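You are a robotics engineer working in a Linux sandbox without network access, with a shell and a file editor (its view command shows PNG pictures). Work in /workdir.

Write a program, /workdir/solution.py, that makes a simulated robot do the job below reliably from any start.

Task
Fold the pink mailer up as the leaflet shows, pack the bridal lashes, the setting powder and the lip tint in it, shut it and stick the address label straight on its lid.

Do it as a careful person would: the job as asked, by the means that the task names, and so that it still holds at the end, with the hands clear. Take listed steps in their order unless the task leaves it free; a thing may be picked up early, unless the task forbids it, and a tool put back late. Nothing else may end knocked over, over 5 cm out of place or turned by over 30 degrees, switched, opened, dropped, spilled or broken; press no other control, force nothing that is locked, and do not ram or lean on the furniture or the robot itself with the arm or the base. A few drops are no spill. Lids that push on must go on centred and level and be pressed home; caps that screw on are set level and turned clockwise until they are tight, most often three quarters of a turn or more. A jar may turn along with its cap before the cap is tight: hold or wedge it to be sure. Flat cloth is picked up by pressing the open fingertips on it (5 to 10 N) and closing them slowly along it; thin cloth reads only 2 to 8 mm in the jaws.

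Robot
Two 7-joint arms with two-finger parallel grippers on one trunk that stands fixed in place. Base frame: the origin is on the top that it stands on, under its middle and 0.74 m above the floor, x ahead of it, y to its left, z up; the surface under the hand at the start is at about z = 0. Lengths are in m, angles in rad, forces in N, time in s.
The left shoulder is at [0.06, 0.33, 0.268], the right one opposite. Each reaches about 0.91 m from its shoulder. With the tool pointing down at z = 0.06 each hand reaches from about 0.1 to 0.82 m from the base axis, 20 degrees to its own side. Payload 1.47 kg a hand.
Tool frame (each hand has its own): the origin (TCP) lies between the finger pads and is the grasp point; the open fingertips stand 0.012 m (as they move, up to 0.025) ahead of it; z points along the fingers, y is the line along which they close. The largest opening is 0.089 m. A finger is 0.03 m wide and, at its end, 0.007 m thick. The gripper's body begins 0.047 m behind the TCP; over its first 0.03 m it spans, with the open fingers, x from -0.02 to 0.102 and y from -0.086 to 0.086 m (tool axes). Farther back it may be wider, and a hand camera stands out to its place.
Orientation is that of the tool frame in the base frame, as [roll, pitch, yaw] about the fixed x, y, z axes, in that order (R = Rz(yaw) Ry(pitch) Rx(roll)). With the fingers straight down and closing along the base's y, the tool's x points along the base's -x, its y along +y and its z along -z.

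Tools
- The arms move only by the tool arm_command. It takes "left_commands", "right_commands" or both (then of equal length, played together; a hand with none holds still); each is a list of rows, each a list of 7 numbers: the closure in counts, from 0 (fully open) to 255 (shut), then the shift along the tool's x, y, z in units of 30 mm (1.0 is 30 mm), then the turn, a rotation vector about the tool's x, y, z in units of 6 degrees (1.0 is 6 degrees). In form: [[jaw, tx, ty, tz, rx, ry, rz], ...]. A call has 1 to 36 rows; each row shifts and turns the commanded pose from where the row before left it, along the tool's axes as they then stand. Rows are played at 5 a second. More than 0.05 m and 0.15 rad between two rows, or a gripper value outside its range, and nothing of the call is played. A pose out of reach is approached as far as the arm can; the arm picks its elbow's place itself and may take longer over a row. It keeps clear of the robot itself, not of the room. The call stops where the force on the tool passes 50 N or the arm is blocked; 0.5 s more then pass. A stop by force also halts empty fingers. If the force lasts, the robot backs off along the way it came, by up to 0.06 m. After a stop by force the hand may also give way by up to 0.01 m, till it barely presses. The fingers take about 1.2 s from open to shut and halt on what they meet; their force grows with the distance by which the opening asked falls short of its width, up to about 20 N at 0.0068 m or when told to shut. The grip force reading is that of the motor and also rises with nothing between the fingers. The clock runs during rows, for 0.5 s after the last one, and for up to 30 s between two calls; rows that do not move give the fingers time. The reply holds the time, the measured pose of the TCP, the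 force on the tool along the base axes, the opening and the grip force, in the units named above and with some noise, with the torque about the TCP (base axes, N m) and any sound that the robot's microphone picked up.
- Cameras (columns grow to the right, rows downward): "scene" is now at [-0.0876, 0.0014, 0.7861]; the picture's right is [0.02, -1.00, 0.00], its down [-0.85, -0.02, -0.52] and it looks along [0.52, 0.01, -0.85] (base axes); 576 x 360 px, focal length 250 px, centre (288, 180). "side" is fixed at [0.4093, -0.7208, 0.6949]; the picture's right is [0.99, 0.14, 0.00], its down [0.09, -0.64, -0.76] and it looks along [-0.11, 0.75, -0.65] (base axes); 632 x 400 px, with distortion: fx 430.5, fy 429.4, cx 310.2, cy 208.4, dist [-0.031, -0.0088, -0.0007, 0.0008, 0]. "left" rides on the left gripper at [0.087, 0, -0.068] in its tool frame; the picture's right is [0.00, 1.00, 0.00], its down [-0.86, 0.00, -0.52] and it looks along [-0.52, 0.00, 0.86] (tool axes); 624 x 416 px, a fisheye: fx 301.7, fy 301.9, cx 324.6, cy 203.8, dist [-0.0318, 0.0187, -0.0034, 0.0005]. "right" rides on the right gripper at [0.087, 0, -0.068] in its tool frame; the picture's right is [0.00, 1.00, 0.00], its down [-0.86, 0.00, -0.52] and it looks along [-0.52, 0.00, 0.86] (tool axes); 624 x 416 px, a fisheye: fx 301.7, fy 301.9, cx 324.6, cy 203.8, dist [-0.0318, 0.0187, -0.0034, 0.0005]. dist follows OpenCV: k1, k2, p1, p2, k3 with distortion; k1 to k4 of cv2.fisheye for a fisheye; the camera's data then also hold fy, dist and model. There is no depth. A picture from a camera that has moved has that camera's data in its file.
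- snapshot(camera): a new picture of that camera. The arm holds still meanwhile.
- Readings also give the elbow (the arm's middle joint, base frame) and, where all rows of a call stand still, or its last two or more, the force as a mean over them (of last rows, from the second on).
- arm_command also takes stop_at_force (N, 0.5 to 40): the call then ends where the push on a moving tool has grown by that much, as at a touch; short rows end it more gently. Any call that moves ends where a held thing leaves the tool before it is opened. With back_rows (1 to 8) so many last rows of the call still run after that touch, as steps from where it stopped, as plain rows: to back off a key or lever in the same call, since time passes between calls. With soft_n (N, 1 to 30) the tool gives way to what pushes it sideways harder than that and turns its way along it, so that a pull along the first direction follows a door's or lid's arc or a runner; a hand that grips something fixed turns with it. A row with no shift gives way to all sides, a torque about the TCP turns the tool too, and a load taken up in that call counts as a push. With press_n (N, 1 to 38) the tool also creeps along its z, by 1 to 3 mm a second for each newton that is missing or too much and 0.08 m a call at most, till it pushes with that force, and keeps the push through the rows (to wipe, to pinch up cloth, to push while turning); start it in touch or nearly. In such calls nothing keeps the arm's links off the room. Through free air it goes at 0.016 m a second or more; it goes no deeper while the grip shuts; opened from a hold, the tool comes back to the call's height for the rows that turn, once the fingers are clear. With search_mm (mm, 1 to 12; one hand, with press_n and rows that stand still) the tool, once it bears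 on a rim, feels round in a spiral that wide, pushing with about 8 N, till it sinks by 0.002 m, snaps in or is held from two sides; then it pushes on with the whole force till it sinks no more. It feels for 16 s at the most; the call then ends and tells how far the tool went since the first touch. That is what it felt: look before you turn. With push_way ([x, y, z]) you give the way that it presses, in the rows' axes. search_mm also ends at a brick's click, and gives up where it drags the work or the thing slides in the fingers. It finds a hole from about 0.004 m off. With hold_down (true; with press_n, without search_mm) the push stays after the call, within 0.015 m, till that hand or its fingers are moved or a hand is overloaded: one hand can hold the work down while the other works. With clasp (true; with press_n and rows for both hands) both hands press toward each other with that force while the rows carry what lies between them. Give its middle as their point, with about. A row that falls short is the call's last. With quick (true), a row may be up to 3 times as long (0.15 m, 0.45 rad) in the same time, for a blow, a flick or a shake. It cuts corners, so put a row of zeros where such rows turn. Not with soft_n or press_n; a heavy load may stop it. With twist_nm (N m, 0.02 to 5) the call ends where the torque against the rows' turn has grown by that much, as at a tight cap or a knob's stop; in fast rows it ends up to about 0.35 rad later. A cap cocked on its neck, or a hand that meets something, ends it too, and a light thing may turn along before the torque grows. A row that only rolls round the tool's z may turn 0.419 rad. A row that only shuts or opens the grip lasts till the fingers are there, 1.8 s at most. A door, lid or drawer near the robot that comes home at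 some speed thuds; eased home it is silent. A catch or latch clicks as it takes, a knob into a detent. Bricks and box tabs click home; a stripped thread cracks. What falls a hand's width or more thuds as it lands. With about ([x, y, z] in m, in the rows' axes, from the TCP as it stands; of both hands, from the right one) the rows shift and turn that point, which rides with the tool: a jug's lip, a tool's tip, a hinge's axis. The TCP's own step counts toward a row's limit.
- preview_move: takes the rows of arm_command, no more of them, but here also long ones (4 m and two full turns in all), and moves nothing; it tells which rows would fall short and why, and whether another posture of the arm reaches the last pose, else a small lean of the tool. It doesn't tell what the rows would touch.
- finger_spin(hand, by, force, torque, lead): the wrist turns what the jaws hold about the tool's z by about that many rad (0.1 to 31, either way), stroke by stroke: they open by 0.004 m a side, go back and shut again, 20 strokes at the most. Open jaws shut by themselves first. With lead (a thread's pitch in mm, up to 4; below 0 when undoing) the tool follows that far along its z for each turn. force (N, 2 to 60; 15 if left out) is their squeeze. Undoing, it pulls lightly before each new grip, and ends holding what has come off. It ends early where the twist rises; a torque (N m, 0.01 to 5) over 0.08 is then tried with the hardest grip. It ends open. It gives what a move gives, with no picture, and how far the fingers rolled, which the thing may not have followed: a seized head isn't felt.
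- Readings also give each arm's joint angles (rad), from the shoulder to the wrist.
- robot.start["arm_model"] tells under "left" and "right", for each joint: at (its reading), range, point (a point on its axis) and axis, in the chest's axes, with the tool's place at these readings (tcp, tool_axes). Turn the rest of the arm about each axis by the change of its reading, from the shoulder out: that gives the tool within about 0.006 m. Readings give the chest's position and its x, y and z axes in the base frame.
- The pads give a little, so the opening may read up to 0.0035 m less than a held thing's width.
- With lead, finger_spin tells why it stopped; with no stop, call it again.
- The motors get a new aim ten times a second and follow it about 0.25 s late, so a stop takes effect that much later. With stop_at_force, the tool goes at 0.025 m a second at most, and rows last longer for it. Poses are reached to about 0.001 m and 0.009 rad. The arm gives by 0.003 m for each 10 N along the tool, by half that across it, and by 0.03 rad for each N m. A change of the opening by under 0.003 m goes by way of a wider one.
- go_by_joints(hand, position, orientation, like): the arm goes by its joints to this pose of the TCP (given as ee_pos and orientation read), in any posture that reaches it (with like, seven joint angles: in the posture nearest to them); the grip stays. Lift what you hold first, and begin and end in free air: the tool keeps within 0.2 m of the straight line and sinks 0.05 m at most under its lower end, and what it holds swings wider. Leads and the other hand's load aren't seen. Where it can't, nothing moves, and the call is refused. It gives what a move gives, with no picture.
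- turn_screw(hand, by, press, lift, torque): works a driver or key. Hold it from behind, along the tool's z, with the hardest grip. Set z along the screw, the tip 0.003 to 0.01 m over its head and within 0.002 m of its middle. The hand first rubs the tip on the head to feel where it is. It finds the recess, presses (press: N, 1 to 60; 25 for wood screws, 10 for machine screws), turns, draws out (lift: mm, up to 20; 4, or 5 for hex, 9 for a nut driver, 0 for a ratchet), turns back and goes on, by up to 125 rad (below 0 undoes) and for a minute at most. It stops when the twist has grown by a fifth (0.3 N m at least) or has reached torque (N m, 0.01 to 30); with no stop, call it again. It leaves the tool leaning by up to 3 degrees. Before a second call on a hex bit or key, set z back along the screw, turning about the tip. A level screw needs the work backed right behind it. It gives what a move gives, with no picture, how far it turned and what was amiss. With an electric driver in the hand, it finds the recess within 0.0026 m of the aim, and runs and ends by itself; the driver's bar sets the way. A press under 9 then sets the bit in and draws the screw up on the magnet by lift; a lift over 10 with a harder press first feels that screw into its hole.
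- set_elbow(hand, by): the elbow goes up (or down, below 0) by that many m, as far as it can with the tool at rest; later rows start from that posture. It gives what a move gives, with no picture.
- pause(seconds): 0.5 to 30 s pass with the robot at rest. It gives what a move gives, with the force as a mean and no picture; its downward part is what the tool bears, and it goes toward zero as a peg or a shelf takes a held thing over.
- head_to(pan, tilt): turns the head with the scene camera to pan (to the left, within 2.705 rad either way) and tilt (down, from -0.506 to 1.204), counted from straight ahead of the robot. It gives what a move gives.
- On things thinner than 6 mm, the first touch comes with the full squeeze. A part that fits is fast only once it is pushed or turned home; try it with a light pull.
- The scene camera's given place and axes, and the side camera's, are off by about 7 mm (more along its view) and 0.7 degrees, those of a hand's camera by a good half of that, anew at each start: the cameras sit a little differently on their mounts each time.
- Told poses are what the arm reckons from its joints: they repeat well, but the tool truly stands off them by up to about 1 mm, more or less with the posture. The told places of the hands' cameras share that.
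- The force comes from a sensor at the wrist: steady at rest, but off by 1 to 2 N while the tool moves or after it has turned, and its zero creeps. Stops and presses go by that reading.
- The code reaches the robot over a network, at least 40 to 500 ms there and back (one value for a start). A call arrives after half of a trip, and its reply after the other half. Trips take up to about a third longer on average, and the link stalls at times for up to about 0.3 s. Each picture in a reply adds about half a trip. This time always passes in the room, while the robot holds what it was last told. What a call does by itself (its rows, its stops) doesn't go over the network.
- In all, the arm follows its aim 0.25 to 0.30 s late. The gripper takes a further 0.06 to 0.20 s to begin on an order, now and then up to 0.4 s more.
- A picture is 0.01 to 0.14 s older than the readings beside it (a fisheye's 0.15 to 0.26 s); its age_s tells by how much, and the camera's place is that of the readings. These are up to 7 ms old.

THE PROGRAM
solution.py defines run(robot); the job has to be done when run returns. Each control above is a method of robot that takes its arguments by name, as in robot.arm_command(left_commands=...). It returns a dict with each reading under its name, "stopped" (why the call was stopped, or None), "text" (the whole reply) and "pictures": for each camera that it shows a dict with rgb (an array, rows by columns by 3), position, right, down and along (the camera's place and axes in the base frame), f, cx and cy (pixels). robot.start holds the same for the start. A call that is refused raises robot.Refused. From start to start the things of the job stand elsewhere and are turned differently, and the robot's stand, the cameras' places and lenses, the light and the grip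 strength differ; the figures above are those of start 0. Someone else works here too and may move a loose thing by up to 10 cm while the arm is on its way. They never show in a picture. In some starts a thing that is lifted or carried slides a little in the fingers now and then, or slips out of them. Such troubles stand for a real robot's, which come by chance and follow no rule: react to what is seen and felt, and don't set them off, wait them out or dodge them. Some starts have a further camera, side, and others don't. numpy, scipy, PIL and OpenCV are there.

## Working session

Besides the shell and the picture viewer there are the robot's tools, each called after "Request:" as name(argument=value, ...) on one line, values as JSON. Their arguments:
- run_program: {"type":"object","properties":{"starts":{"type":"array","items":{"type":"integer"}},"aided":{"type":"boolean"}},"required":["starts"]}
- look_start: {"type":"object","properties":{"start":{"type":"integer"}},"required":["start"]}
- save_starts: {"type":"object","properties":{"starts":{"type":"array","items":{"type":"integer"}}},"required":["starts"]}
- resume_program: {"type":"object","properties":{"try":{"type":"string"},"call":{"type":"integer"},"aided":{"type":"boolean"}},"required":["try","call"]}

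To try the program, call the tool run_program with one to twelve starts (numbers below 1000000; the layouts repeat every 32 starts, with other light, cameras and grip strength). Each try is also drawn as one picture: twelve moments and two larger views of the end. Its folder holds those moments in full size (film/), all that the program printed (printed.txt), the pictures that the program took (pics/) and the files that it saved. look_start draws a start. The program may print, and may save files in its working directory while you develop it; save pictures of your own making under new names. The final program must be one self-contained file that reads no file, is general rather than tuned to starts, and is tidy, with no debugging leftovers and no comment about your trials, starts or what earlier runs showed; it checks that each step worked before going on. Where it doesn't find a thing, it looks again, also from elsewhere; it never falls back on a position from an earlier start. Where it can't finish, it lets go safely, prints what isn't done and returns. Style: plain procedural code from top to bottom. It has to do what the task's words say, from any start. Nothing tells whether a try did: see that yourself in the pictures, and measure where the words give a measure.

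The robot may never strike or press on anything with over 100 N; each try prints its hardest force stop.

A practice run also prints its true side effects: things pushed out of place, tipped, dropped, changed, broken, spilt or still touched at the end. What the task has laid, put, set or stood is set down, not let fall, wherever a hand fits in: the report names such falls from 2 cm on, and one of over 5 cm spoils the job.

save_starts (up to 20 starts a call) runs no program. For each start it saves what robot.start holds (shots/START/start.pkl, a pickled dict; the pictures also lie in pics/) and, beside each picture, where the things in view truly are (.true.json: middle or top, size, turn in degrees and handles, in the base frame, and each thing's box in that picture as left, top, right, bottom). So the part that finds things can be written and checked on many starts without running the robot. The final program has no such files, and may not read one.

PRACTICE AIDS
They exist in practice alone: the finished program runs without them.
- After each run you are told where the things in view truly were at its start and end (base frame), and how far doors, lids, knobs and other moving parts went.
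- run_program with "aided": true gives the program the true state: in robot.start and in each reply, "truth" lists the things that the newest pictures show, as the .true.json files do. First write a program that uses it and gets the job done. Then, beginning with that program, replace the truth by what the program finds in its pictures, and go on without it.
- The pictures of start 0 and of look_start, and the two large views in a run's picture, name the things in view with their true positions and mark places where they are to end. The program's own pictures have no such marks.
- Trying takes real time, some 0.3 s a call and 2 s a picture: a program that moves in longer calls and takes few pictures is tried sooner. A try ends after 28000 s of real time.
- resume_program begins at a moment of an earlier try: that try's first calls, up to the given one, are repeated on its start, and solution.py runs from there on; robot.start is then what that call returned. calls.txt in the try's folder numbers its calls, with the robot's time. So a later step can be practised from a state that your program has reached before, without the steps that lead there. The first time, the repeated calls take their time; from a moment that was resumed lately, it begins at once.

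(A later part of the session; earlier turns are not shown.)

```bash
cd /workdir && wc -l dev/*.py && cat dev/core.py
```

```text
   26 dev/arm.py
  276 dev/core.py
   90 dev/dbg.py
  118 dev/dry.py
  299 dev/fold.py
   68 dev/main.py
   17 dev/mk.py
   13 dev/off.py
  154 dev/room.py
  227 dev/see.py
  217 dev/shut.py
   46 dev/vis.py
 1551 total
import re
from collections import defaultdict
from contextlib import suppress

import cv2
import numpy as np
from scipy import ndimage
from scipy.spatial.transform import Rotation

HANDS = ('left', 'right')
SIDES = (1, -1)
SHOULDER = {'left': np.array([60.0, 330.0, 268.0]), 'right': np.array([60.0, -330.0, 268.0])}
FINGERS_DOWN = np.diag([1.0, -1.0, -1.0])
UP = np.array([0.0, 0.0, 1.0])
OPEN = 88.8
TIP = (0, 0, 25)
ROOM_CORNER = np.array([-500, -800, 0])
FRONT_CREASE, BACK_CREASE = np.array([0, -51.5, 1.5]), np.array([0, 51.5, 1.5])
HAND_BALLS = np.array([(0, 0, 8, 20), (0, 30, -35, 25), (0, -30, -35, 25), (0, 0, -75, 52), (-35, 0, -100, 30), (89, 0, -80, 28),
                       (0, 0, -160, 45), (0, 0, -240, 55)], float)
POWDER, LASHES, TINT, LABEL = 'setting powder', 'bridal lashes', 'lip tint', 'address label'
SIZE = {POWDER: (56, 56, 17), LASHES: (100, 50, 17), TINT: (105, 24, 19), LABEL: (89, 44, 0)}
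TOP = {POWDER: 21, LASHES: 21, TINT: 23, LABEL: 76}

S = {'aim': {}, 'gap': {}, 'table': {}, 'things': {}, 'carrier': None, 'load': None, 'packed': [], 'clicked': False, 'reviewed': None}
M = defaultdict(float)


class Failed(Exception):
    pass


def expect(condition, trouble):
    if not condition:
        raise Failed(trouble)


# ---------------------------------------------------------------- geometry

def turn(axis, degrees):
    if isinstance(axis, str):
        axis = np.eye(3)['xyz'.index(axis)]
    return cv2.Rodrigues(np.radians(degrees) * np.array(axis, float))[0]


def heading(degrees):
    return np.array([np.cos(np.radians(degrees)), np.sin(np.radians(degrees)), 0.0])


def wrap(degrees, period=360):
    return (degrees + period / 2) % period - period / 2


def mailer_place():
    return np.array([M['x'], M['y'], M['yaw']])


def mailer_axes():
    return turn('z', M['yaw'])


def to_base(points):
    return np.asarray(points, float) @ mailer_axes().T + (M['x'], M['y'], 0)


def to_mailer(points):
    return (np.asarray(points, float) - (M['x'], M['y'], 0)) @ mailer_axes()


def squared(yaw):
    """The nearest yaw at which the mailer lies square across the robot's front."""
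    return yaw - wrap(yaw - 90, 180)


def hand_on(side, yaw=None):
    """The hand on the mailer's right (+1) or left (-1)."""
    return 'left' if side * heading(yaw or M['yaw'])[1] > 0 else 'right'


def side_of(hand):
    return 1 if hand_on(1) == hand else -1


def partner(hand):
    return HANDS[hand == 'left']


def nearer_hand(name):
    return HANDS[int(S['things'][name][0][1] < 0)]


def tool(azimuth, pitch=0, roll=0):
    """Tool axes with the camera toward the azimuth; pitch swings the fingers that way, roll to its left."""
    return turn('z', azimuth) @ FINGERS_DOWN @ turn('y', pitch) @ turn('x', roll)


def at(point, axes, spot=TIP):
    """The pose that puts a spot of the tool on a point of the mailer's frame."""
    axes = mailer_axes() @ axes
    return to_base(point) - axes @ np.array(spot, float), axes


def swung(where, pivot, axis, degrees):
    """A pose turned about an axis of the mailer's frame."""
    rotation = mailer_axes() @ turn(axis, degrees) @ mailer_axes().T
    return to_base(pivot) + rotation @ (where[0] - to_base(pivot)), rotation @ where[1]


def ahead(gap):
    """How far the fingertips stand ahead of the TCP at an opening."""
    return np.sqrt(55 ** 2 - (gap / 2 - 9) ** 2) - 29.3


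# ---------------------------------------------------------------- motion

def note(reply):
    S['reply'] = reply
    S['clicked'] |= 'click' in reply.get('text', '')
    return reply


def pose(hand):
    reply = S['reply']
    return 1000 * np.array(reply[hand + '_ee_pos']), Rotation.from_euler('xyz', reply[hand + '_orientation']).as_matrix()


def force(hand):
    return np.array(S['reply'].get(hand + '_mean force', S['reply'][hand + '_force']))


def opening(hand):
    return 1000 * S['reply'][hand + '_opening']


def wait(seconds):
    note(S['robot'].pause(seconds=seconds))


def line(start, end, step=45.0, swing=0.14):
    shift = end[0] - start[0]
    spin = Rotation.from_matrix(start[1].T @ end[1]).as_rotvec()
    count = max(1, int(np.ceil(max(np.linalg.norm(shift) / step, np.linalg.norm(spin) / swing) - 1e-6)))
    return [(start[0] + shift * k / count, start[1] @ Rotation.from_rotvec(spin * k / count).as_matrix(), *end[2:])
            for k in range(1, count + 1)]


def play(ways, step=45.0, **options):
    """Moves the hands through their waypoints (position, axes[, opening]). Tells whether they got through."""
    paths = {}
    for hand, way in ways.items():
        paths[hand], gap = [], S['gap'][hand]
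        for start, end in zip([S['aim'][hand]] + way, way):
            gap = end[2] if len(end) > 2 else gap
            paths[hand] += line(start, (*end[:2], gap), step)
    first, length = 0, max(len(path) for path in paths.values())
    while first < length:
        commands = {}
        for hand, path in paths.items():
            rows = commands[hand + '_commands'] = []
            for k in range(first, min(length, first + 36)):
                position, axes, S['gap'][hand] = path[min(k, len(path) - 1)]
                before, frame = S['aim'][hand]
                rows.append([float(np.clip(255 * (1 - S['gap'][hand] / OPEN), 0, 255))]
                            + (frame.T @ (position - before) / 30).tolist()
                            + (Rotation.from_matrix(frame.T @ axes).as_rotvec(degrees=True) / 6).tolist())
                S['aim'][hand] = (position, axes)
        reply = note(S['robot'].arm_command(**commands, **options))
        parted = re.search(r'stopped in row (\d+).*left the tool', reply['text'])
        if reply['stopped'] or 'out of reach' in reply['text']:
            settle(*paths)
            if not parted:
                return False
        elif 'press_n' in options:
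            for hand in paths:
                S['aim'][hand] = shifted(pose(hand), -force(hand) / [2, 2, 3])
        first += int(parted.group(1)) if parted else 36
    return True


def move(ways, **options):
    expect(play(ways, **options), 'a hand was stopped on its way')


def shifted(where, by):
    return where[0] + np.array(by, float), where[1]


def nudge(hand, by, **options):
    return play({hand: [shifted(S['aim'][hand], by)]}, **options)


def settle(*hands):
    """Takes the measured pose of hands in free air as their aim."""
    for hand in hands:
        S['aim'][hand] = pose(hand)


def twist_and_lean(hand, where):
    """Splits an attitude into a turn about the vertical, within the wrist's range, and a lean."""
    along = where[1][:, 2]
    axis = np.cross(-UP, along)
    lean = axis / (np.linalg.norm(axis) + 1e-12) * np.arccos(np.clip(-along[2], -1, 1))
    side = Rotation.from_rotvec(-lean).apply(where[1][:, 0])
    out = where[0] - 247 * along - SHOULDER[hand]
    radial = np.degrees(np.arctan2(out[1], out[0]))
    return radial + wrap(np.degrees(np.arctan2(side[1], side[0])) - radial), lean


def balls(where):
    return where[0] + HAND_BALLS[:, :3] @ where[1].T


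def clear_of(other, where):
    """The pose, shifted level as far as it takes to keep clear of the other hand."""
    away = (balls(where) - balls(other)).mean(0) * [1, 1, 0]
    for shift in range(0, 150, 5):
        moved = shifted(where, shift * away / np.linalg.norm(away))
        if (np.linalg.norm(balls(moved)[:, None] - balls(other), axis=2) - HAND_BALLS[:, 3] - HAND_BALLS[:, 3:]).min() > 25:
            break
    return moved


def route(hand, goal, height, other=None):
    """Waypoints up to a height that clears the mailer, across and down to the goal."""
    start = S['aim'][hand]
    (twist0, lean0), (twist1, lean1) = twist_and_lean(hand, start), twist_and_lean(hand, goal)
    swing = np.hypot(np.radians(twist1 - twist0), np.linalg.norm(lean1 - lean0))
    card = to_base(np.vstack([outline[1] for outline in folded(M).values()]))
    across = []
    for share in np.linspace(0, 1, 2 + int(max(np.linalg.norm(goal[0] - start[0]) / 45, swing / 0.13))):
        lean = Rotation.from_rotvec(lean0 + (lean1 - lean0) * share).as_matrix()
        where = start[0] + (goal[0] - start[0]) * share, lean @ tool(twist0 + (twist1 - twist0) * share)
        for centre, radius in zip(balls(where), HAND_BALLS[:, 3] + 10):
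            under = card[np.linalg.norm((card - centre)[:, :2], axis=1) < radius, 2]
            height = max(height, under.max(initial=0) + radius + where[0][2] - centre[2])
        across.append(where)
    across = [(np.maximum(position, (-np.inf, -np.inf, height)), axes) for position, axes in across]
    if other:
        across[1:-1] = [clear_of(other, where) for where in across[1:-1]]
    return across[:1] + [(*where, *goal[2:]) for where in across[1:]] + [goal]


def travel(goals, height=130):
    idle = [S['aim'][hand] for hand in HANDS if hand not in goals]
    done = play({hand: route(hand, goal, height, *idle) for hand, goal in goals.items()})
    settle(*goals)
    expect(done, 'an arm could not get to its place')


def straighten(hand):
    """Untwists an arm whose upper link has wound round on the way."""
    joints = S['reply'][hand + '_joint angles']
    if abs(joints[2]) > 0.5:
        position, axes = pose(hand)
        out = position - 247 * axes[:, 2] - SHOULDER[hand]
        radial = np.arctan2(out[1], out[0])
        twist, mirror = radial - np.radians(twist_and_lean(hand, (position, axes))[0]), -np.sign(SHOULDER[hand][1])
        like = [mirror * radial, joints[1], 0, joints[3], 0, joints[5], mirror * twist]
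        note(S['robot'].go_by_joints(hand=hand, position=(position / 1000).tolist(), like=like,
                                     orientation=Rotation.from_matrix(axes).as_euler('xyz').tolist()))
        settle(hand)


def hold(hand, against=(0, 0, 0), push=33):
    """Presses the card down under the fingertips, by stages, and keeps it so, leaning against the push to come."""
    wanted, down = force(hand) + mailer_axes() @ against, (S['aim'][hand][1].T @ -UP).tolist()
    move({hand: [shifted(S['aim'][hand], -4 * UP)] * 4}, press_n=10, push_way=down, hold_down=True)
    for share in (0.65, 0.95, 1):
        drag = (force(hand) - wanted) * [1, 1, 0]
        move({hand: [shifted(S['aim'][hand], drag / 2.5)] * 2}, press_n=share * push, push_way=down, hold_down=True)


def let_up(hand, by=20):
    play({hand: [shifted(pose(hand), UP * by)]})
    settle(hand)
```

```bash
cd /workdir && cat dev/fold.py
```

```text
# ---------------------------------------------------------------- holding the mailer

def outward(side, pitch=0, lean=0):
    """Tool axes with the camera toward a side; the hand leans toward the mailer's front."""
    return tool(90 - 90 * side, pitch, lean * side)


def check_grip():
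    expect(1.5 < opening(S['carrier']) < 10, 'the card is not in the fingers')


def let_go(hand, gap=40, back=45):
    grip = S['aim'][hand]
    move({hand: [(*grip, gap), shifted(grip, -back * grip[1][:, 2])]})
    settle(hand)


def release():
    hand, S['carrier'] = S['carrier'], None
    if hand:
        let_go(hand, 24 if S['packed'] else 40)


def front_grip(side, offset=0, pitch=-20):
    return at(FRONT_CREASE + (offset * side, 0, 38), outward(side, pitch))


def grip_front(side, *manner):
    """Makes the hand on that side the carrier: it pinches the front wall."""
    hand = hand_on(side)
    if S['carrier'] != hand:
        release()
        review('front')
        grip = front_grip(side, *manner)
        travel({hand: (*shifted(grip, -50 * grip[1][:, 2]), 24 if S['packed'] else 66)})
        S['carrier'] = hand
        move({hand: [grip, (*grip, 0)]})
        check_grip()
        M['front'] = 90


# ---------------------------------------------------------------- folding

def raise_flap(worker, crease, length, angles, lean):
    """Works the two fingers under the edge of a flat flap, one after the other, and folds it over till it sets."""
    out, side, gap, rise = np.sign(crease[1]), side_of(worker), 44, 8
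    half, level = gap / 2 + 2.3, np.zeros(3)

    def behind(angle, lap, inset=0, pitch=0, roll=0, yaw=0):
        axes = tool(-90, out * pitch) @ turn('z', out * side * yaw) @ turn('x', side * roll)
        edge = (0, out * (length - inset + half * np.sin(np.radians(abs(yaw)))), -1.5)
        spot = (16 * out, 0, ahead(gap) - lap + half * np.tan(np.radians(roll)))
        return at(crease + turn('x', out * angle) @ edge + level, axes, spot)

    beside = behind(0, 0, -5, yaw=3)
    travel({worker: (*shifted(beside, 5 * UP), gap)})
    nudge(worker, -11 * UP, step=2, stop_at_force=5)
    level[2] = pose(worker)[0][2] - beside[0][2] + 0.4
    expect(abs(level[2]) < 3, 'the fingers did not meet the table beside the flap')
    move({worker: [behind(0, 0, -1, yaw=3)]})
    roll, lifted = np.degrees(np.arcsin(rise / 2 / half)), np.degrees(rise / length)
    way = [behind(0, 0, yaw=3)] * 4 + [behind(0, 0, roll=roll * k, yaw=3) for k in (0.5, 1)]
    way += [behind(0, 0, roll=roll, yaw=yaw) for yaw in (0, -3, -3)]
    way += [behind(lifted * (1 + k), rise, roll=roll * (1 - k), yaw=-3) for k in (0.5, 1)]
    way += [behind(angle, rise) for angle in np.linspace(2 * lifted, 35, 7)[1:]]
    move({worker: way}, press_n=7, push_way=[float(out), 0, 0])
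    way = [behind(a, 8 + (a - 35) / 6, pitch=lean * (a - 35) / 62) for a in (45, 60, 75, 90)]
    way += [behind(a, 0, 17, lean) for a in angles]
    move({worker: way})
    wait(7)
    move({worker: way[-2::-1]})
    let_up(partner(worker))
    settle(worker)


def raise_front(side):
    review('front')
    travel({hand_on(side): (*at((55 * side, 22, 6), tool(-90)), 0)})
    hold(hand_on(side), (0, 3, 0))
    raise_flap(hand_on(-side), FRONT_CREASE - (45 * side, 0, 0), 68.8, (105, 120, 132, 142), 25)
    M['front'] = 80
    review('front')
    expect(M['front'] > 70, 'the front wall does not stand')


def raise_tuck(side):
    """Stands the tuck flap up as a handle."""
    review()
    travel({hand_on(-side): (*at((-60 * side, 140, 6), tool(-90, -12)), 0)})
    hold(hand_on(-side), (0, -3, 0))
    raise_flap(hand_on(side), np.array([28 * side, 220.1, 1.5]), 61.9, (105, 118), 12)
    M['tuck'] = 68
    review('tuck')
    expect(M['tuck'] > 50, 'the tuck flap does not stand')


def lift_lid(side):
    """Creases the back wall by lifting the lid by its tuck flap, and draws the mailer out to where its front wall is free."""
    lifter, holder = hand_on(side), hand_on(-side)

    def on_front():
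        return at((-55 * side, -60, 6), tool(-90))

    def raised(angle):
        attitude = turn('x', -14)
        return at(BACK_CREASE + turn('x', angle) @ (20 * side, 168.6, 0) + attitude @ (0, 0, 30), attitude @ outward(side, -15))

    review('tuck')
    travel({lifter: (*shifted(raised(0), -45 * raised(0)[1][:, 2]), 50)})
    S['carrier'] = lifter
    move({lifter: [raised(0), (*raised(0), 0)]})
    check_grip()
    M['tuck'] = 76
    make_room({side: [raised(50), raised(100)], -side: [on_front()]}, bends=[{'back': 100, 'tuck': -24}])
    travel({holder: (*on_front(), 0)})
    hold(holder, (0, -2, 0), 30)
    move({lifter: [raised(angle) for angle in range(10, 101, 10)]})
    wait(6)
    move({lifter: [raised(angle) for angle in (90, 80, 70, 58)]})
    let_up(holder)
    M.update(back=58, tuck=18)
    check_grip()
    review('back', 'lid', 'tuck')
    expect(M['back'] > 45, 'the back wall is not creased')
    make_room({-side: [at((-55 * side, 22, 6), tool(-90))],
               side: [at((45 * side, y, z), tool(-90, pitch)) for y, z, pitch in ((-142, 0, 0), (-105, 48, -10), (-70, 48, -22))]})
    release()


def lever_back(side):
    """Creases the back wall by swinging the base up by its front wall."""
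    lifter, holder = hand_on(side), hand_on(-side)

    def on_back():
        return at((-55 * side, 90, 7), outward(-side, 0, -5))

    def raised(*angles):
        return [swung(swung(S['aim'][lifter], FRONT_CREASE, 'x', 0.67 * angle), BACK_CREASE, 'x', -angle) for angle in angles]

    grip_front(side, 55, -5)
    make_room({side: raised(34, 68), -side: [on_back()]}, [(-55 * side, 70)], [{'back': 12}, {'back': 28}])
    up, down, home = raised(11, 22, 33, 44, 55, 68), raised(58, 46, 34), raised(22, 10, 0)
    travel({holder: (*on_back(), 0)})
    hold(holder, push=27)
    move({lifter: up})
    wait(2)
    move({lifter: down})
    let_up(holder, 100)
    move({lifter: home})
    M['back'] = 27
    check_grip()
    review('back')
    expect(M['back'] > 18, 'the back wall is not creased')


def push_back(side):
    """Pushes the lid up by its wing, then presses the creased back wall far over, so that it springs back to upright."""
    holder, worker = hand_on(-side), hand_on(side)

    def on_base():
        return at((-70 * side, -28, 5), tool(-90, -17), (16, 0, 25))

    def behind(x, radius, angle, lean, lap=0, above=0):
        axes = tool(90, -lean, side * np.interp(x, (0, 120), (0, 8)))
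        return at(BACK_CREASE + (x * side, 0, above) + turn('x', angle) @ (0, radius, -1.5), axes, (-16, 0, 25 - lap))

    def pushing():
        rest = min(M['back'], 68)
        way = [behind(122, 170, rest - 2 - rest ** 2 / 600, 8, 30)]
        way += [behind(122, 149, angle, np.interp(angle, (45, 60, 75, 90), (8, 10, 14, 22)), lap)
                for angle, lap in zip(np.linspace(rest + 5, 90, 5), (30, 24, 20, 18, 18))]
        way += [behind(*p) for p in ((100, 122, 98, 22), (60, 115, 100, 22), (-10, 90, 100, 22))]
        return way + [behind(-55, *p) for p in ((69, 103, 22, 0, 13), (69, 116, 22, 0, 11), (69, 130, 24, 0, 7), (60, 143, 26), (58, 152, 27))]

    def leaving():
        return [behind(-55, 56, a, 26) for a in (152, 135, 115, 95, 65)] + [behind(-10, 90, 35, 24), behind(20, 140, 28, 15)]

    review('back', 'lid')
    if M['back'] > 79:
        return
    grip_front(side, 55, -5)
    make_room({side: pushing() + leaving(), -side: [on_base()]}, [(-70 * side, -28), (-55 * side, -28)],
              [{'back': angle} for angle in (120, 148)])
    move({worker: [swung(S['aim'][worker], FRONT_CREASE, 'x', 18)]})
    travel({holder: (*on_base(), 0)})
    hold(holder, (0, -3, 0), 30)
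    release()
    travel({worker: (*pushing()[0], 0)})
    move({worker: pushing()[1:]})
    let_up(holder, 12)
    move({holder: [shifted(S['aim'][holder], mailer_axes() @ by) for by in ((0, -15, 30), (-110 * side, -25, 50))]})
    nudge(worker, mailer_axes() @ (0, 1, -15), step=5)
    M.update({'front': 75, 'back': 86, 'lid': -25, ('back ear', 1): -24, ('back ear', -1): -24})
    nudge(holder, mailer_axes() @ (-60 * side, 0, 40))
    park(holder)
    wait(3)
    move({worker: leaving()})
    settle(worker)
    review('front', 'back', 'lid', 'tuck')
    expect(M['back'] > 79, 'the back wall does not stand')


def behind_ear(side, wall, angle, reach=37, clear=0):
    """The pose that pushes the ear of the back (+1) or front (-1) wall to an angle. A wall that is still loose gives way."""
    sine, cosine = heading(angle)[1::-1]
    give = np.interp(angle, (0, 90, 170), (0, 0.6, 2)) * (wall > 0 and M['outer', -side] < 45)
    off = 1.5 + (5 if wall > 0 else 8) * abs(cosine) + clear
    point = (side * (90 + reach * cosine + off * max(0, sine)), wall * (51.5 - reach * sine + off * cosine + give),
             np.interp(angle, (30, 150), (28 if wall > 0 else 22, 17)))
    lean = np.interp(angle, (30, 150), (0, 25 if wall > 0 else -10))
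    return at(point, outward(side, np.interp(angle, (10, 70, 150), (-40 if wall > 0 else -25, -25, -15)), lean), (-16, 0, 25))


def ear_way(side, wall):
    start = ((-40, 64, 22), (-40, 33, 22), (-25, 35, 5)) if wall > 0 else ((0, 58, 20), (0, 37, 20))
    way = [behind_ear(side, wall, *p) for p in start] + [behind_ear(side, wall, a) for a in (0, 30, 60, 90, 120, 145, 160, 170)]
    return [shifted(way[1], 40 * side * heading(M['yaw'])) if wall > 0 else way[0]] + way[1:]


def fold_ears(side):
    worker = hand_on(side)
    make_room({side: ear_way(side, 1)[::2] + ear_way(side, -1)[::3]}, [(88 * side, -10), (0, -15)])
    travel({worker: (*ear_way(side, 1)[0], 0)})
    for wall, name in ((1, 'back ear'), (-1, 'front ear')):
        move({worker: ear_way(side, wall)})
        wait(4)
        move({worker: [behind_ear(side, wall, a) for a in (150, 120, 90, 60)] + [behind_ear(side, wall, 30, 70)]})
        M[name, side] = 90


def right_back_wall(side):
    """Pushes the back wall upright again by the lid's edge, since folding its ear leans it out."""
    def pushing():
        return [at((45 * side, y, z), tool(-90, 5), (16, 0, 25)) for y, z in ((225, 125), (200, 140), (170, 165), (120, 188), (70, 195))]

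    make_room({side: pushing()})
    way = pushing()
    travel({hand_on(side): (*way[0], 0)})
    move({hand_on(side): way})
    move({hand_on(side): way[:1:-1] + [shifted(way[1], 35 * UP)]})


def roll_side(side):
    """Tilts the mailer to get under a side flap, raises it and rolls it over the ears till its tab is at the slot."""
    holder, worker = hand_on(-side), hand_on(side)
    loose = M['outer', -side] < 45
    far = 236.4 if loose else 94.8
    tilt = np.degrees(np.arcsin(65 / (far + 93.3)))

    def tilted(share, lean):
        return swung(swung(grip, FRONT_CREASE, 'x', lean * loose), (-far * side, 0, 1.5), 'y', -side * tilt * share)

    def under(share, angle, clear=0):
        x, z, _ = (far + 93.3) * heading(tilt * share) + 143 * heading(angle)
        return at((side * (x - far + clear), -5, z), tool(-90, 0, -20 * side), (0, 13 * side, -10))

    def over(x, z, gap, lean):
        return (*at((side * x, -3, z), tool(-90, 0, -lean * side), (0, gap / 2 * side, ahead(gap))), gap)

    def wedge(z, span, gap=15):
        return over(94.8 - span, z, gap, -np.degrees((gap - span) / (71 - z)))

    make_room({side: [under(1, tilt - 4, 25), under(0, 55), over(55, 19, 40, 0), wedge(24, 5)]},
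              [(88 * side, -10), (0, -15), (-far * side, 0)])
    grip = S['aim'][holder]
    travel({worker: (*shifted(under(1, tilt - 4, 25), 70 * UP), 0)})
    move({holder: [tilted(0, 10), tilted(1, 10)]})
    check_grip()
    move({worker: [under(1, tilt - 4, 25), under(1, tilt - 4, 5)]})
    steps = ((1, tilt + 4, 10), (1, 30, 10), (0.67, 37, 10), (0.33, 45, 10), (0, 55, 10), (0, 65, 5), (0, 76, 0), (0, 88, 0))
    move({worker: [under(share, angle) for share, angle, _ in steps], holder: [tilted(share, lean) for share, _, lean in steps]})
    check_grip()
    move({worker: [over(*p) for p in ((90, 108, 15, 20), (78, 104, 30, 20), (66, 96, 40, 20), (59, 84, 40, 20), (58, 70, 40, 20),
                                      (57, 55, 40, 15), (56, 42, 40, 8), (55, 32, 40, 0), (55, 19, 40, 0))]
          + [wedge(*p) for p in ((19, 32, 32), (20, 24, 25), (22, 18, 20), (24, 12), (24, 12), (24, 12))]})
    move({worker: [wedge(*p) for p in ((26, 10), (27, 8), (27, 6), (24, 5), (18, 6), (17, 10), (18, 14))]}, step=1)
    let_go(worker, 30, 72)
    M.update({(name, side): 90 for name in ('outer', 'top', 'inner')})


def press_tab(side):
    worker = hand_on(side)
    move({worker: [(*at((88 * side, -5, 92), tool(-90)), 0), at((88 * side, -5, 77), tool(-90))]})
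    move({worker: [S['aim'][worker]] * 8}, press_n=14)
    let_up(worker)


def make_side(side):
    grip_front(-side)
    fold_ears(side)
    if M['outer', -side] < 45:
        right_back_wall(side)
    S['clicked'] = False
    roll_side(side)
    press_tab(side)
    review('back', 'lid')
    expect(S['clicked'], 'the side wall did not click home')
```

```bash
cd /workdir && cat dev/shut.py dev/main.py
```

```text
# ---------------------------------------------------------------- packing

def wrist_distance(hand, where):
    return np.linalg.norm(where[0] - 247 * where[1][:, 2] - SHOULDER[hand])


def sight(name):
    """Looks at a thing from close by with the nearer hand. Tells that hand, and the thing's top centre and yaw."""
    for swing in (0, 40, -40):
        hand, centre = nearer_hand(name), S['things'][name][0]
        out = (centre - SHOULDER[hand]) * [1, 1, 0]
        radial = np.clip(np.degrees(np.arctan2(out[1], out[0])), *((-45, 100) if hand == 'left' else (-100, 45)))
        stand = SHOULDER[hand] * [1, 1, 0] + max(np.linalg.norm(out), 200) * heading(radial) + 190 * UP
        park(partner(hand), (min if hand == 'left' else max)(stand[1], M['y']))
        travel({hand: (stand, tool(radial + swing, 8), OPEN)})
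        straighten(hand)
        found = find(look(hand), name, TOP[name], centre)
        if found:
            S['things'][name] = found
            return hand, *found
    search([name], look('scene'))
    return nearer_hand(name), *S['things'][name]


def grip_for(hand, name, top, yaw):
    """The most upright grip across an item that the arm can reach: its pitch and pose."""
    out = top - SHOULDER[hand]
    radial = np.degrees(np.arctan2(out[1], out[0]))
    length, width, height = SIZE[name]
    for pitch in sorted(range(-36, 37, 3), key=abs):
        for quarter in (0, 90) if length == width else (0,):
            axes = tool(radial + wrap(yaw + quarter - radial, 180), pitch)
            lift = 3 + 16 * np.sin(np.radians(abs(pitch))) - height
            grip = top + lift * UP - ahead(width) * axes[:, 2], axes
            if wrist_distance(hand, grip) > 228:
                return pitch, grip
    raise Failed(f'the {name} is out of reach')


def set_down(hand, where, width):
    travel({hand: shifted(where, 8 * UP)})
    expect(opening(hand) > width - 6, 'it slipped out of the fingers')
    move({hand: [shifted(where, -0.5 * UP)]}, step=3)
    S['load'] = None
    move({hand: [(*S['aim'][hand], width + 8), shifted(S['aim'][hand], 90 * UP)]})


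def pack(name):
    """Lays an item in the middle of the mailer, on top of those already in it."""
    length, width, height = SIZE[name]
    level = 3 + height + sum(SIZE[other][2] for other in S['packed'])
    release()
    review('lid')
    hand, top, yaw = sight(name)
    pitch, grip = grip_for(hand, name, top, yaw)
    travel({hand: (*shifted(grip, 35 * UP), width + 24)}, 100)
    move({hand: [grip, (*grip, 0)]})
    expect(abs(opening(hand) - width) < 6, 'the fingers missed it')
    S['load'] = hand, grip, width
    places = [at((0, 4, level), tool(azimuth, pitch), grip[1].T @ (top - grip[0])) for azimuth in ((-90,) if length == width else (0, 180))]
    set_down(hand, max(places, key=lambda where: hand_margin(hand, where, mailer_place(), squared(M['yaw']))), width)
    move({hand: [(*shifted(S['aim'][hand], 30 * UP), OPEN)]})
    found = find(look(hand), name, level)
    expect(found and (abs(to_mailer(found[0])[:2]) < (60, 40)).all(), 'it is not seen in the mailer')
    S['packed'].append(name)


# ---------------------------------------------------------------- shutting

def lid_hinge():
    return BACK_CREASE + turn('x', M['back']) @ (0, 68.9, 0)


def fold_wing(side):
    """Sweeps a wing of the open lid round with one finger and pinches it flat against the lid till it sets."""
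    worker = hand_on(side)

    def finger(out, forward, gap):
        slope = M['back'] + M['lid']
        point = lid_hinge() + turn('x', slope - 90) @ (side * (82 + out), -forward, 52)
        return (*at(point, turn('x', slope - 82) @ outward(side, -45), (-16, side * gap / 2, ahead(gap))), gap)

    grip_front(-side)
    make_room({side: [finger(95, -30, 56), finger(15, 52, 56), finger(-34, 5, 0)]})
    travel({worker: finger(95, -30, 56)})
    way = [finger(*p) for p in ((49, -30, 56), (49, -6, 56), (42, 25, 56), (29, 45, 56), (15, 52, 56), (0, 52, 60), (-15, 46, 60),
                                (-26, 37, 52), (-32, 29, 40), (-34, 20, 25), (-34, 9, 8), (-34, 5, 0))]
    move({worker: way})
    wait(7)
    pinched = opening(worker)
    move({worker: way[-3:3:-1] + [finger(60, 52, 56)]})
    settle(worker)
    expect(6 < pinched < 12, 'the wing was not caught')
    M['wing', side] = 100
    review('lid')


def bend_tuck(side):
    """Pinches the tuck flap and pushes the lid back under it till its crease sets."""
    worker = hand_on(side)

    def pinch(slope, upright):
        attitude = turn('x', upright - 90)
        return at(lid_hinge() + turn('x', slope) @ (20 * side, 99.7, 0) + attitude @ (0, 0, 30), attitude @ outward(side, -15))

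    grip_front(-side)
    make_room({side: [pinch(M['back'] + M['lid'], 85), pinch(35, 107), pinch(12, 129)]}, bends=[{'lid': 12 - M['back'], 'tuck': 115}])
    way = [pinch(*p) for p in np.linspace((M['back'] + M['lid'], 85), (12, 129), 6)]
    travel({worker: (*shifted(way[0], mailer_axes() @ (0, 18, 50)), 80)})
    move({worker: [shifted(way[0], mailer_axes() @ (0, 18, 0)), (*way[0], 0)]})
    expect(opening(worker) > 1.5, 'the tuck flap was not caught')
    move({worker: way[1:]})
    wait(7)
    move({worker: [pinch(30, 124), pinch(48, 119)]})
    let_go(worker, 50, 50)
    nudge(worker, mailer_axes() @ (110 * side, 0, 20))
    M['tuck'] = 65
    review('lid', 'tuck')
    expect(M['tuck'] > 50, 'the tuck flap is not bent')


def close_lid(side):
    """While one hand holds a side wall down, the other lays the lid over, steers the tuck flap in and presses it home."""
    holder, worker = hand_on(-side), hand_on(side)

    def on_wall():
        return at((-89 * side, 8, 78), outward(-side, -19), (-16, 0, ahead(50)))

    def tip_at(y, z, lean=0):
        return at((0, y, z), outward(side, -8, lean), (16, 0, 25))

    def on_lid(angle, above=3):
        return tip_at(*((0, 55, 70.4) + turn('x', angle) @ (0, 84, -above))[1:])

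    grip_front(side)
    needs, labeller = {side: [tip_at(160, 112), tip_at(-74, 130, 12)], -side: [on_wall()]}, side_of(nearer_hand(LABEL))
    needs[labeller] += [over_lid(labeller, 45), over_lid(labeller, 22)]
    make_room(needs, [(0, -45), (-95 * side, -20)])
    travel({holder: (*on_wall(), 50)})
    hold(holder, push=22)
    release()
    travel({worker: (*tip_at(160, 112), 0)})
    move({worker: [tip_at(125, 130), tip_at(95, 147), on_lid(90, 7), on_lid(110, 6), on_lid(130, 5), on_lid(150), on_lid(174)]})
    wait(8)
    move({worker: [on_lid(150), on_lid(130, 8), tip_at(-50, 150, 12), tip_at(-74, 130, 12)]})
    move({worker: [tip_at(y, z, 12) for y, z in ((-64, 110), (-55, 104), (-45, 101), (-41, 98), (-41, 86), (-41, 74))]}, step=8)
    move({worker: [tip_at(-62, 85, 10), tip_at(-52, 135), tip_at(-10, 135)]})
    move({worker: [tip_at(-12, 110), tip_at(-24, 92), tip_at(-33, 78), tip_at(-37, 72), tip_at(-39, 69)]}, step=12)
    wait(3)
    let_up(worker, 60)
    let_up(holder)
    M.update({'back': 90, 'lid': 90, 'tuck': 90, ('wing', 1): 90, ('wing', -1): 90})
    review('lid')
    expect(M['lid'] > 84, 'the lid does not stay shut')


# ---------------------------------------------------------------- labelling

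def label_grip(end, centre, yaw, droop=0):
    """The pose of a level hand on one end of a label's free edge; droop swings the other end down."""
    axes = tool(yaw + 90 - 90 * end, 0, 90 * end) @ turn('z', -droop * end)
    return centre + 29.5 * end * heading(yaw) - axes @ (-15, 0, 33), axes


def over_lid(end, height):
    return label_grip(end, to_base((0, 4, 72 + height)), M['yaw'], 10)


def take_label():
    """Peels the label off its feeder from one end."""
    hand, centre, yaw = sight(LABEL)
    grip = label_grip(side_of(hand), centre, yaw)
    travel({hand: (*shifted(grip, 35 * heading(yaw - 90)), 20)}, 200)
    move({hand: [grip, (*grip, 0)]})
    peeling = ((0.5, 4), (1, 8), (2, 12), (3, 16), (5, 20), (40, 20))
    move({hand: [label_grip(side_of(hand), centre + rise * UP, yaw, droop) for rise, droop in peeling]}, step=5)
    return hand


def label_line(view, end, height):
    """How far the label over the lid is off the lid's middle line, and by how many degrees it is turned."""
    points = max((to_mailer(points) for points in patches(view, LABEL, height)), default=np.zeros((0, 3)),
                 key=lambda points: (abs(points[:, :2]) < 45).all(1).sum())
    expect(len(points) > 2000, 'the label is not seen over the lid')
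    along = end * points[:, 0] - (end * points[:, 0]).min()
    slope, offset = np.polyfit(*points[(along > 9) & (along < 52), :2].T, 1)
    return offset, np.degrees(np.arctan(slope))


def stick_label():
    review()
    holder = take_label()
    presser, end = partner(holder), side_of(holder)

    def on_label(x, z):
        return at((x * end, 4, z), outward(-end), (0, 0, ahead(20)))

    travel({holder: over_lid(end, 45)}, 200)
    travel({presser: (*on_label(-35, 160), OPEN)})
    offset, skew = label_line(*look(presser), end, 100)
    held = shifted(swung(over_lid(end, 22), (0, offset, 0), 'z', -skew), mailer_axes() @ (0, np.clip(4 - offset, -10, 0), 0))
    move({holder: [shifted(held, 23 * UP), held]}, step=6)
    move({presser: [(*on_label(-48, 80), 20)]})
    move({presser: [on_label(-48, 72)]}, step=2, press_n=6, hold_down=True)
    held = shifted(held, 4 * UP)
    move({holder: [(*held, 8), shifted(held, mailer_axes() @ (25 * end, 0, 0))]}, step=5)
    nudge(holder, mailer_axes() @ (80 * end, -20, 40))
    let_up(presser, 25)
    for x in (-25, 0, 28):
        move({presser: [on_label(x, 97), on_label(x, 78)]})
        move({presser: [on_label(x, 69)] * 2}, step=3)
        move({presser: [on_label(x, 97)]})
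    travel({presser: (*on_label(-35, 160), OPEN)})
    offset, skew = label_line(*look(presser), end, 72)
    print('label', offset, skew)


# ---------------------------------------------------------------- the job

def withdraw():
    """Puts back what a hand carries, lets go of the mailer and takes both hands up and aside."""
    load, S['load'], S['carrier'] = S['load'], None, None
    settle(*HANDS)
    if load and opening(load[0]) > 10:
        set_down(*load)
    for hand in HANDS:
        where = S['aim'][hand]
        if where[0][2] < 240:
            play({hand: [(*where, max(opening(hand), 24)), shifted(where, 20 * UP - 30 * where[1][:, 2])]})
    for hand in HANDS:
        park(hand)


def attempt(aim, step, *arguments):
    """Runs a step, up to three times. Tells whether it worked."""
    for _ in range(3):
        try:
            step(*arguments)
            return True
        except (Failed, S['robot'].Refused) as trouble:
            print(f'Trying to {aim}: {trouble}.')
        with suppress(Failed, S['robot'].Refused):
            withdraw()
    return False


def turn_round(side):
    grip_front(side)
    make_room({hand: [at((0, 4, 20), axes) for axes in (tool(-90), outward(hand))] for hand in SIDES}, facing=90)


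def plan():
    """The steps of the job. Which wall is creased first depends on whether the lid lies toward the robot or away from it."""
    first, near = side_of(nearer_hand(TINT)), side_of(HANDS[int(M['y'] < 0)])
    sides = [('lock one side', make_side, first), ('lock the other side', make_side, -first)]
    if hand_on(1) == 'left':
        folding = [('raise the front wall', raise_front, 1), ('crease the back wall', lever_back, -1),
                   ('raise the back wall', push_back, -1), *sides]
    else:
        folding = [('lift the tuck flap', raise_tuck, near), ('crease the back wall', lift_lid, near),
                   ('raise the front wall', raise_front, -near), ('raise the back wall', push_back, near), *sides,
                   ('turn the mailer round', turn_round, first)]
    return [*folding, *[(f'pack the {name}', pack, name) for name in (POWDER, LASHES, TINT)],
            ('fold one wing', fold_wing, -1), ('fold the other wing', fold_wing, 1), ('bend the tuck flap', bend_tuck, 1),
            ('shut the lid', close_lid, -1), ('stick the label on', stick_label)]


def run(robot):
    S['robot'] = robot
    note(robot.start)
    settle(*HANDS)
    S['gap'] = {hand: opening(hand) for hand in HANDS}
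    if not attempt('find the things', survey):
        print('Nothing is done.')
        return
    steps = plan()
    while steps and attempt(*steps[0]):
        steps.pop(0)
    if steps:
        print('Not done: ' + ', '.join(step[0] for step in steps) + '.')
    else:
        attempt('clear the hands', withdraw)
        print('The mailer is folded, packed, shut and labelled.')
```

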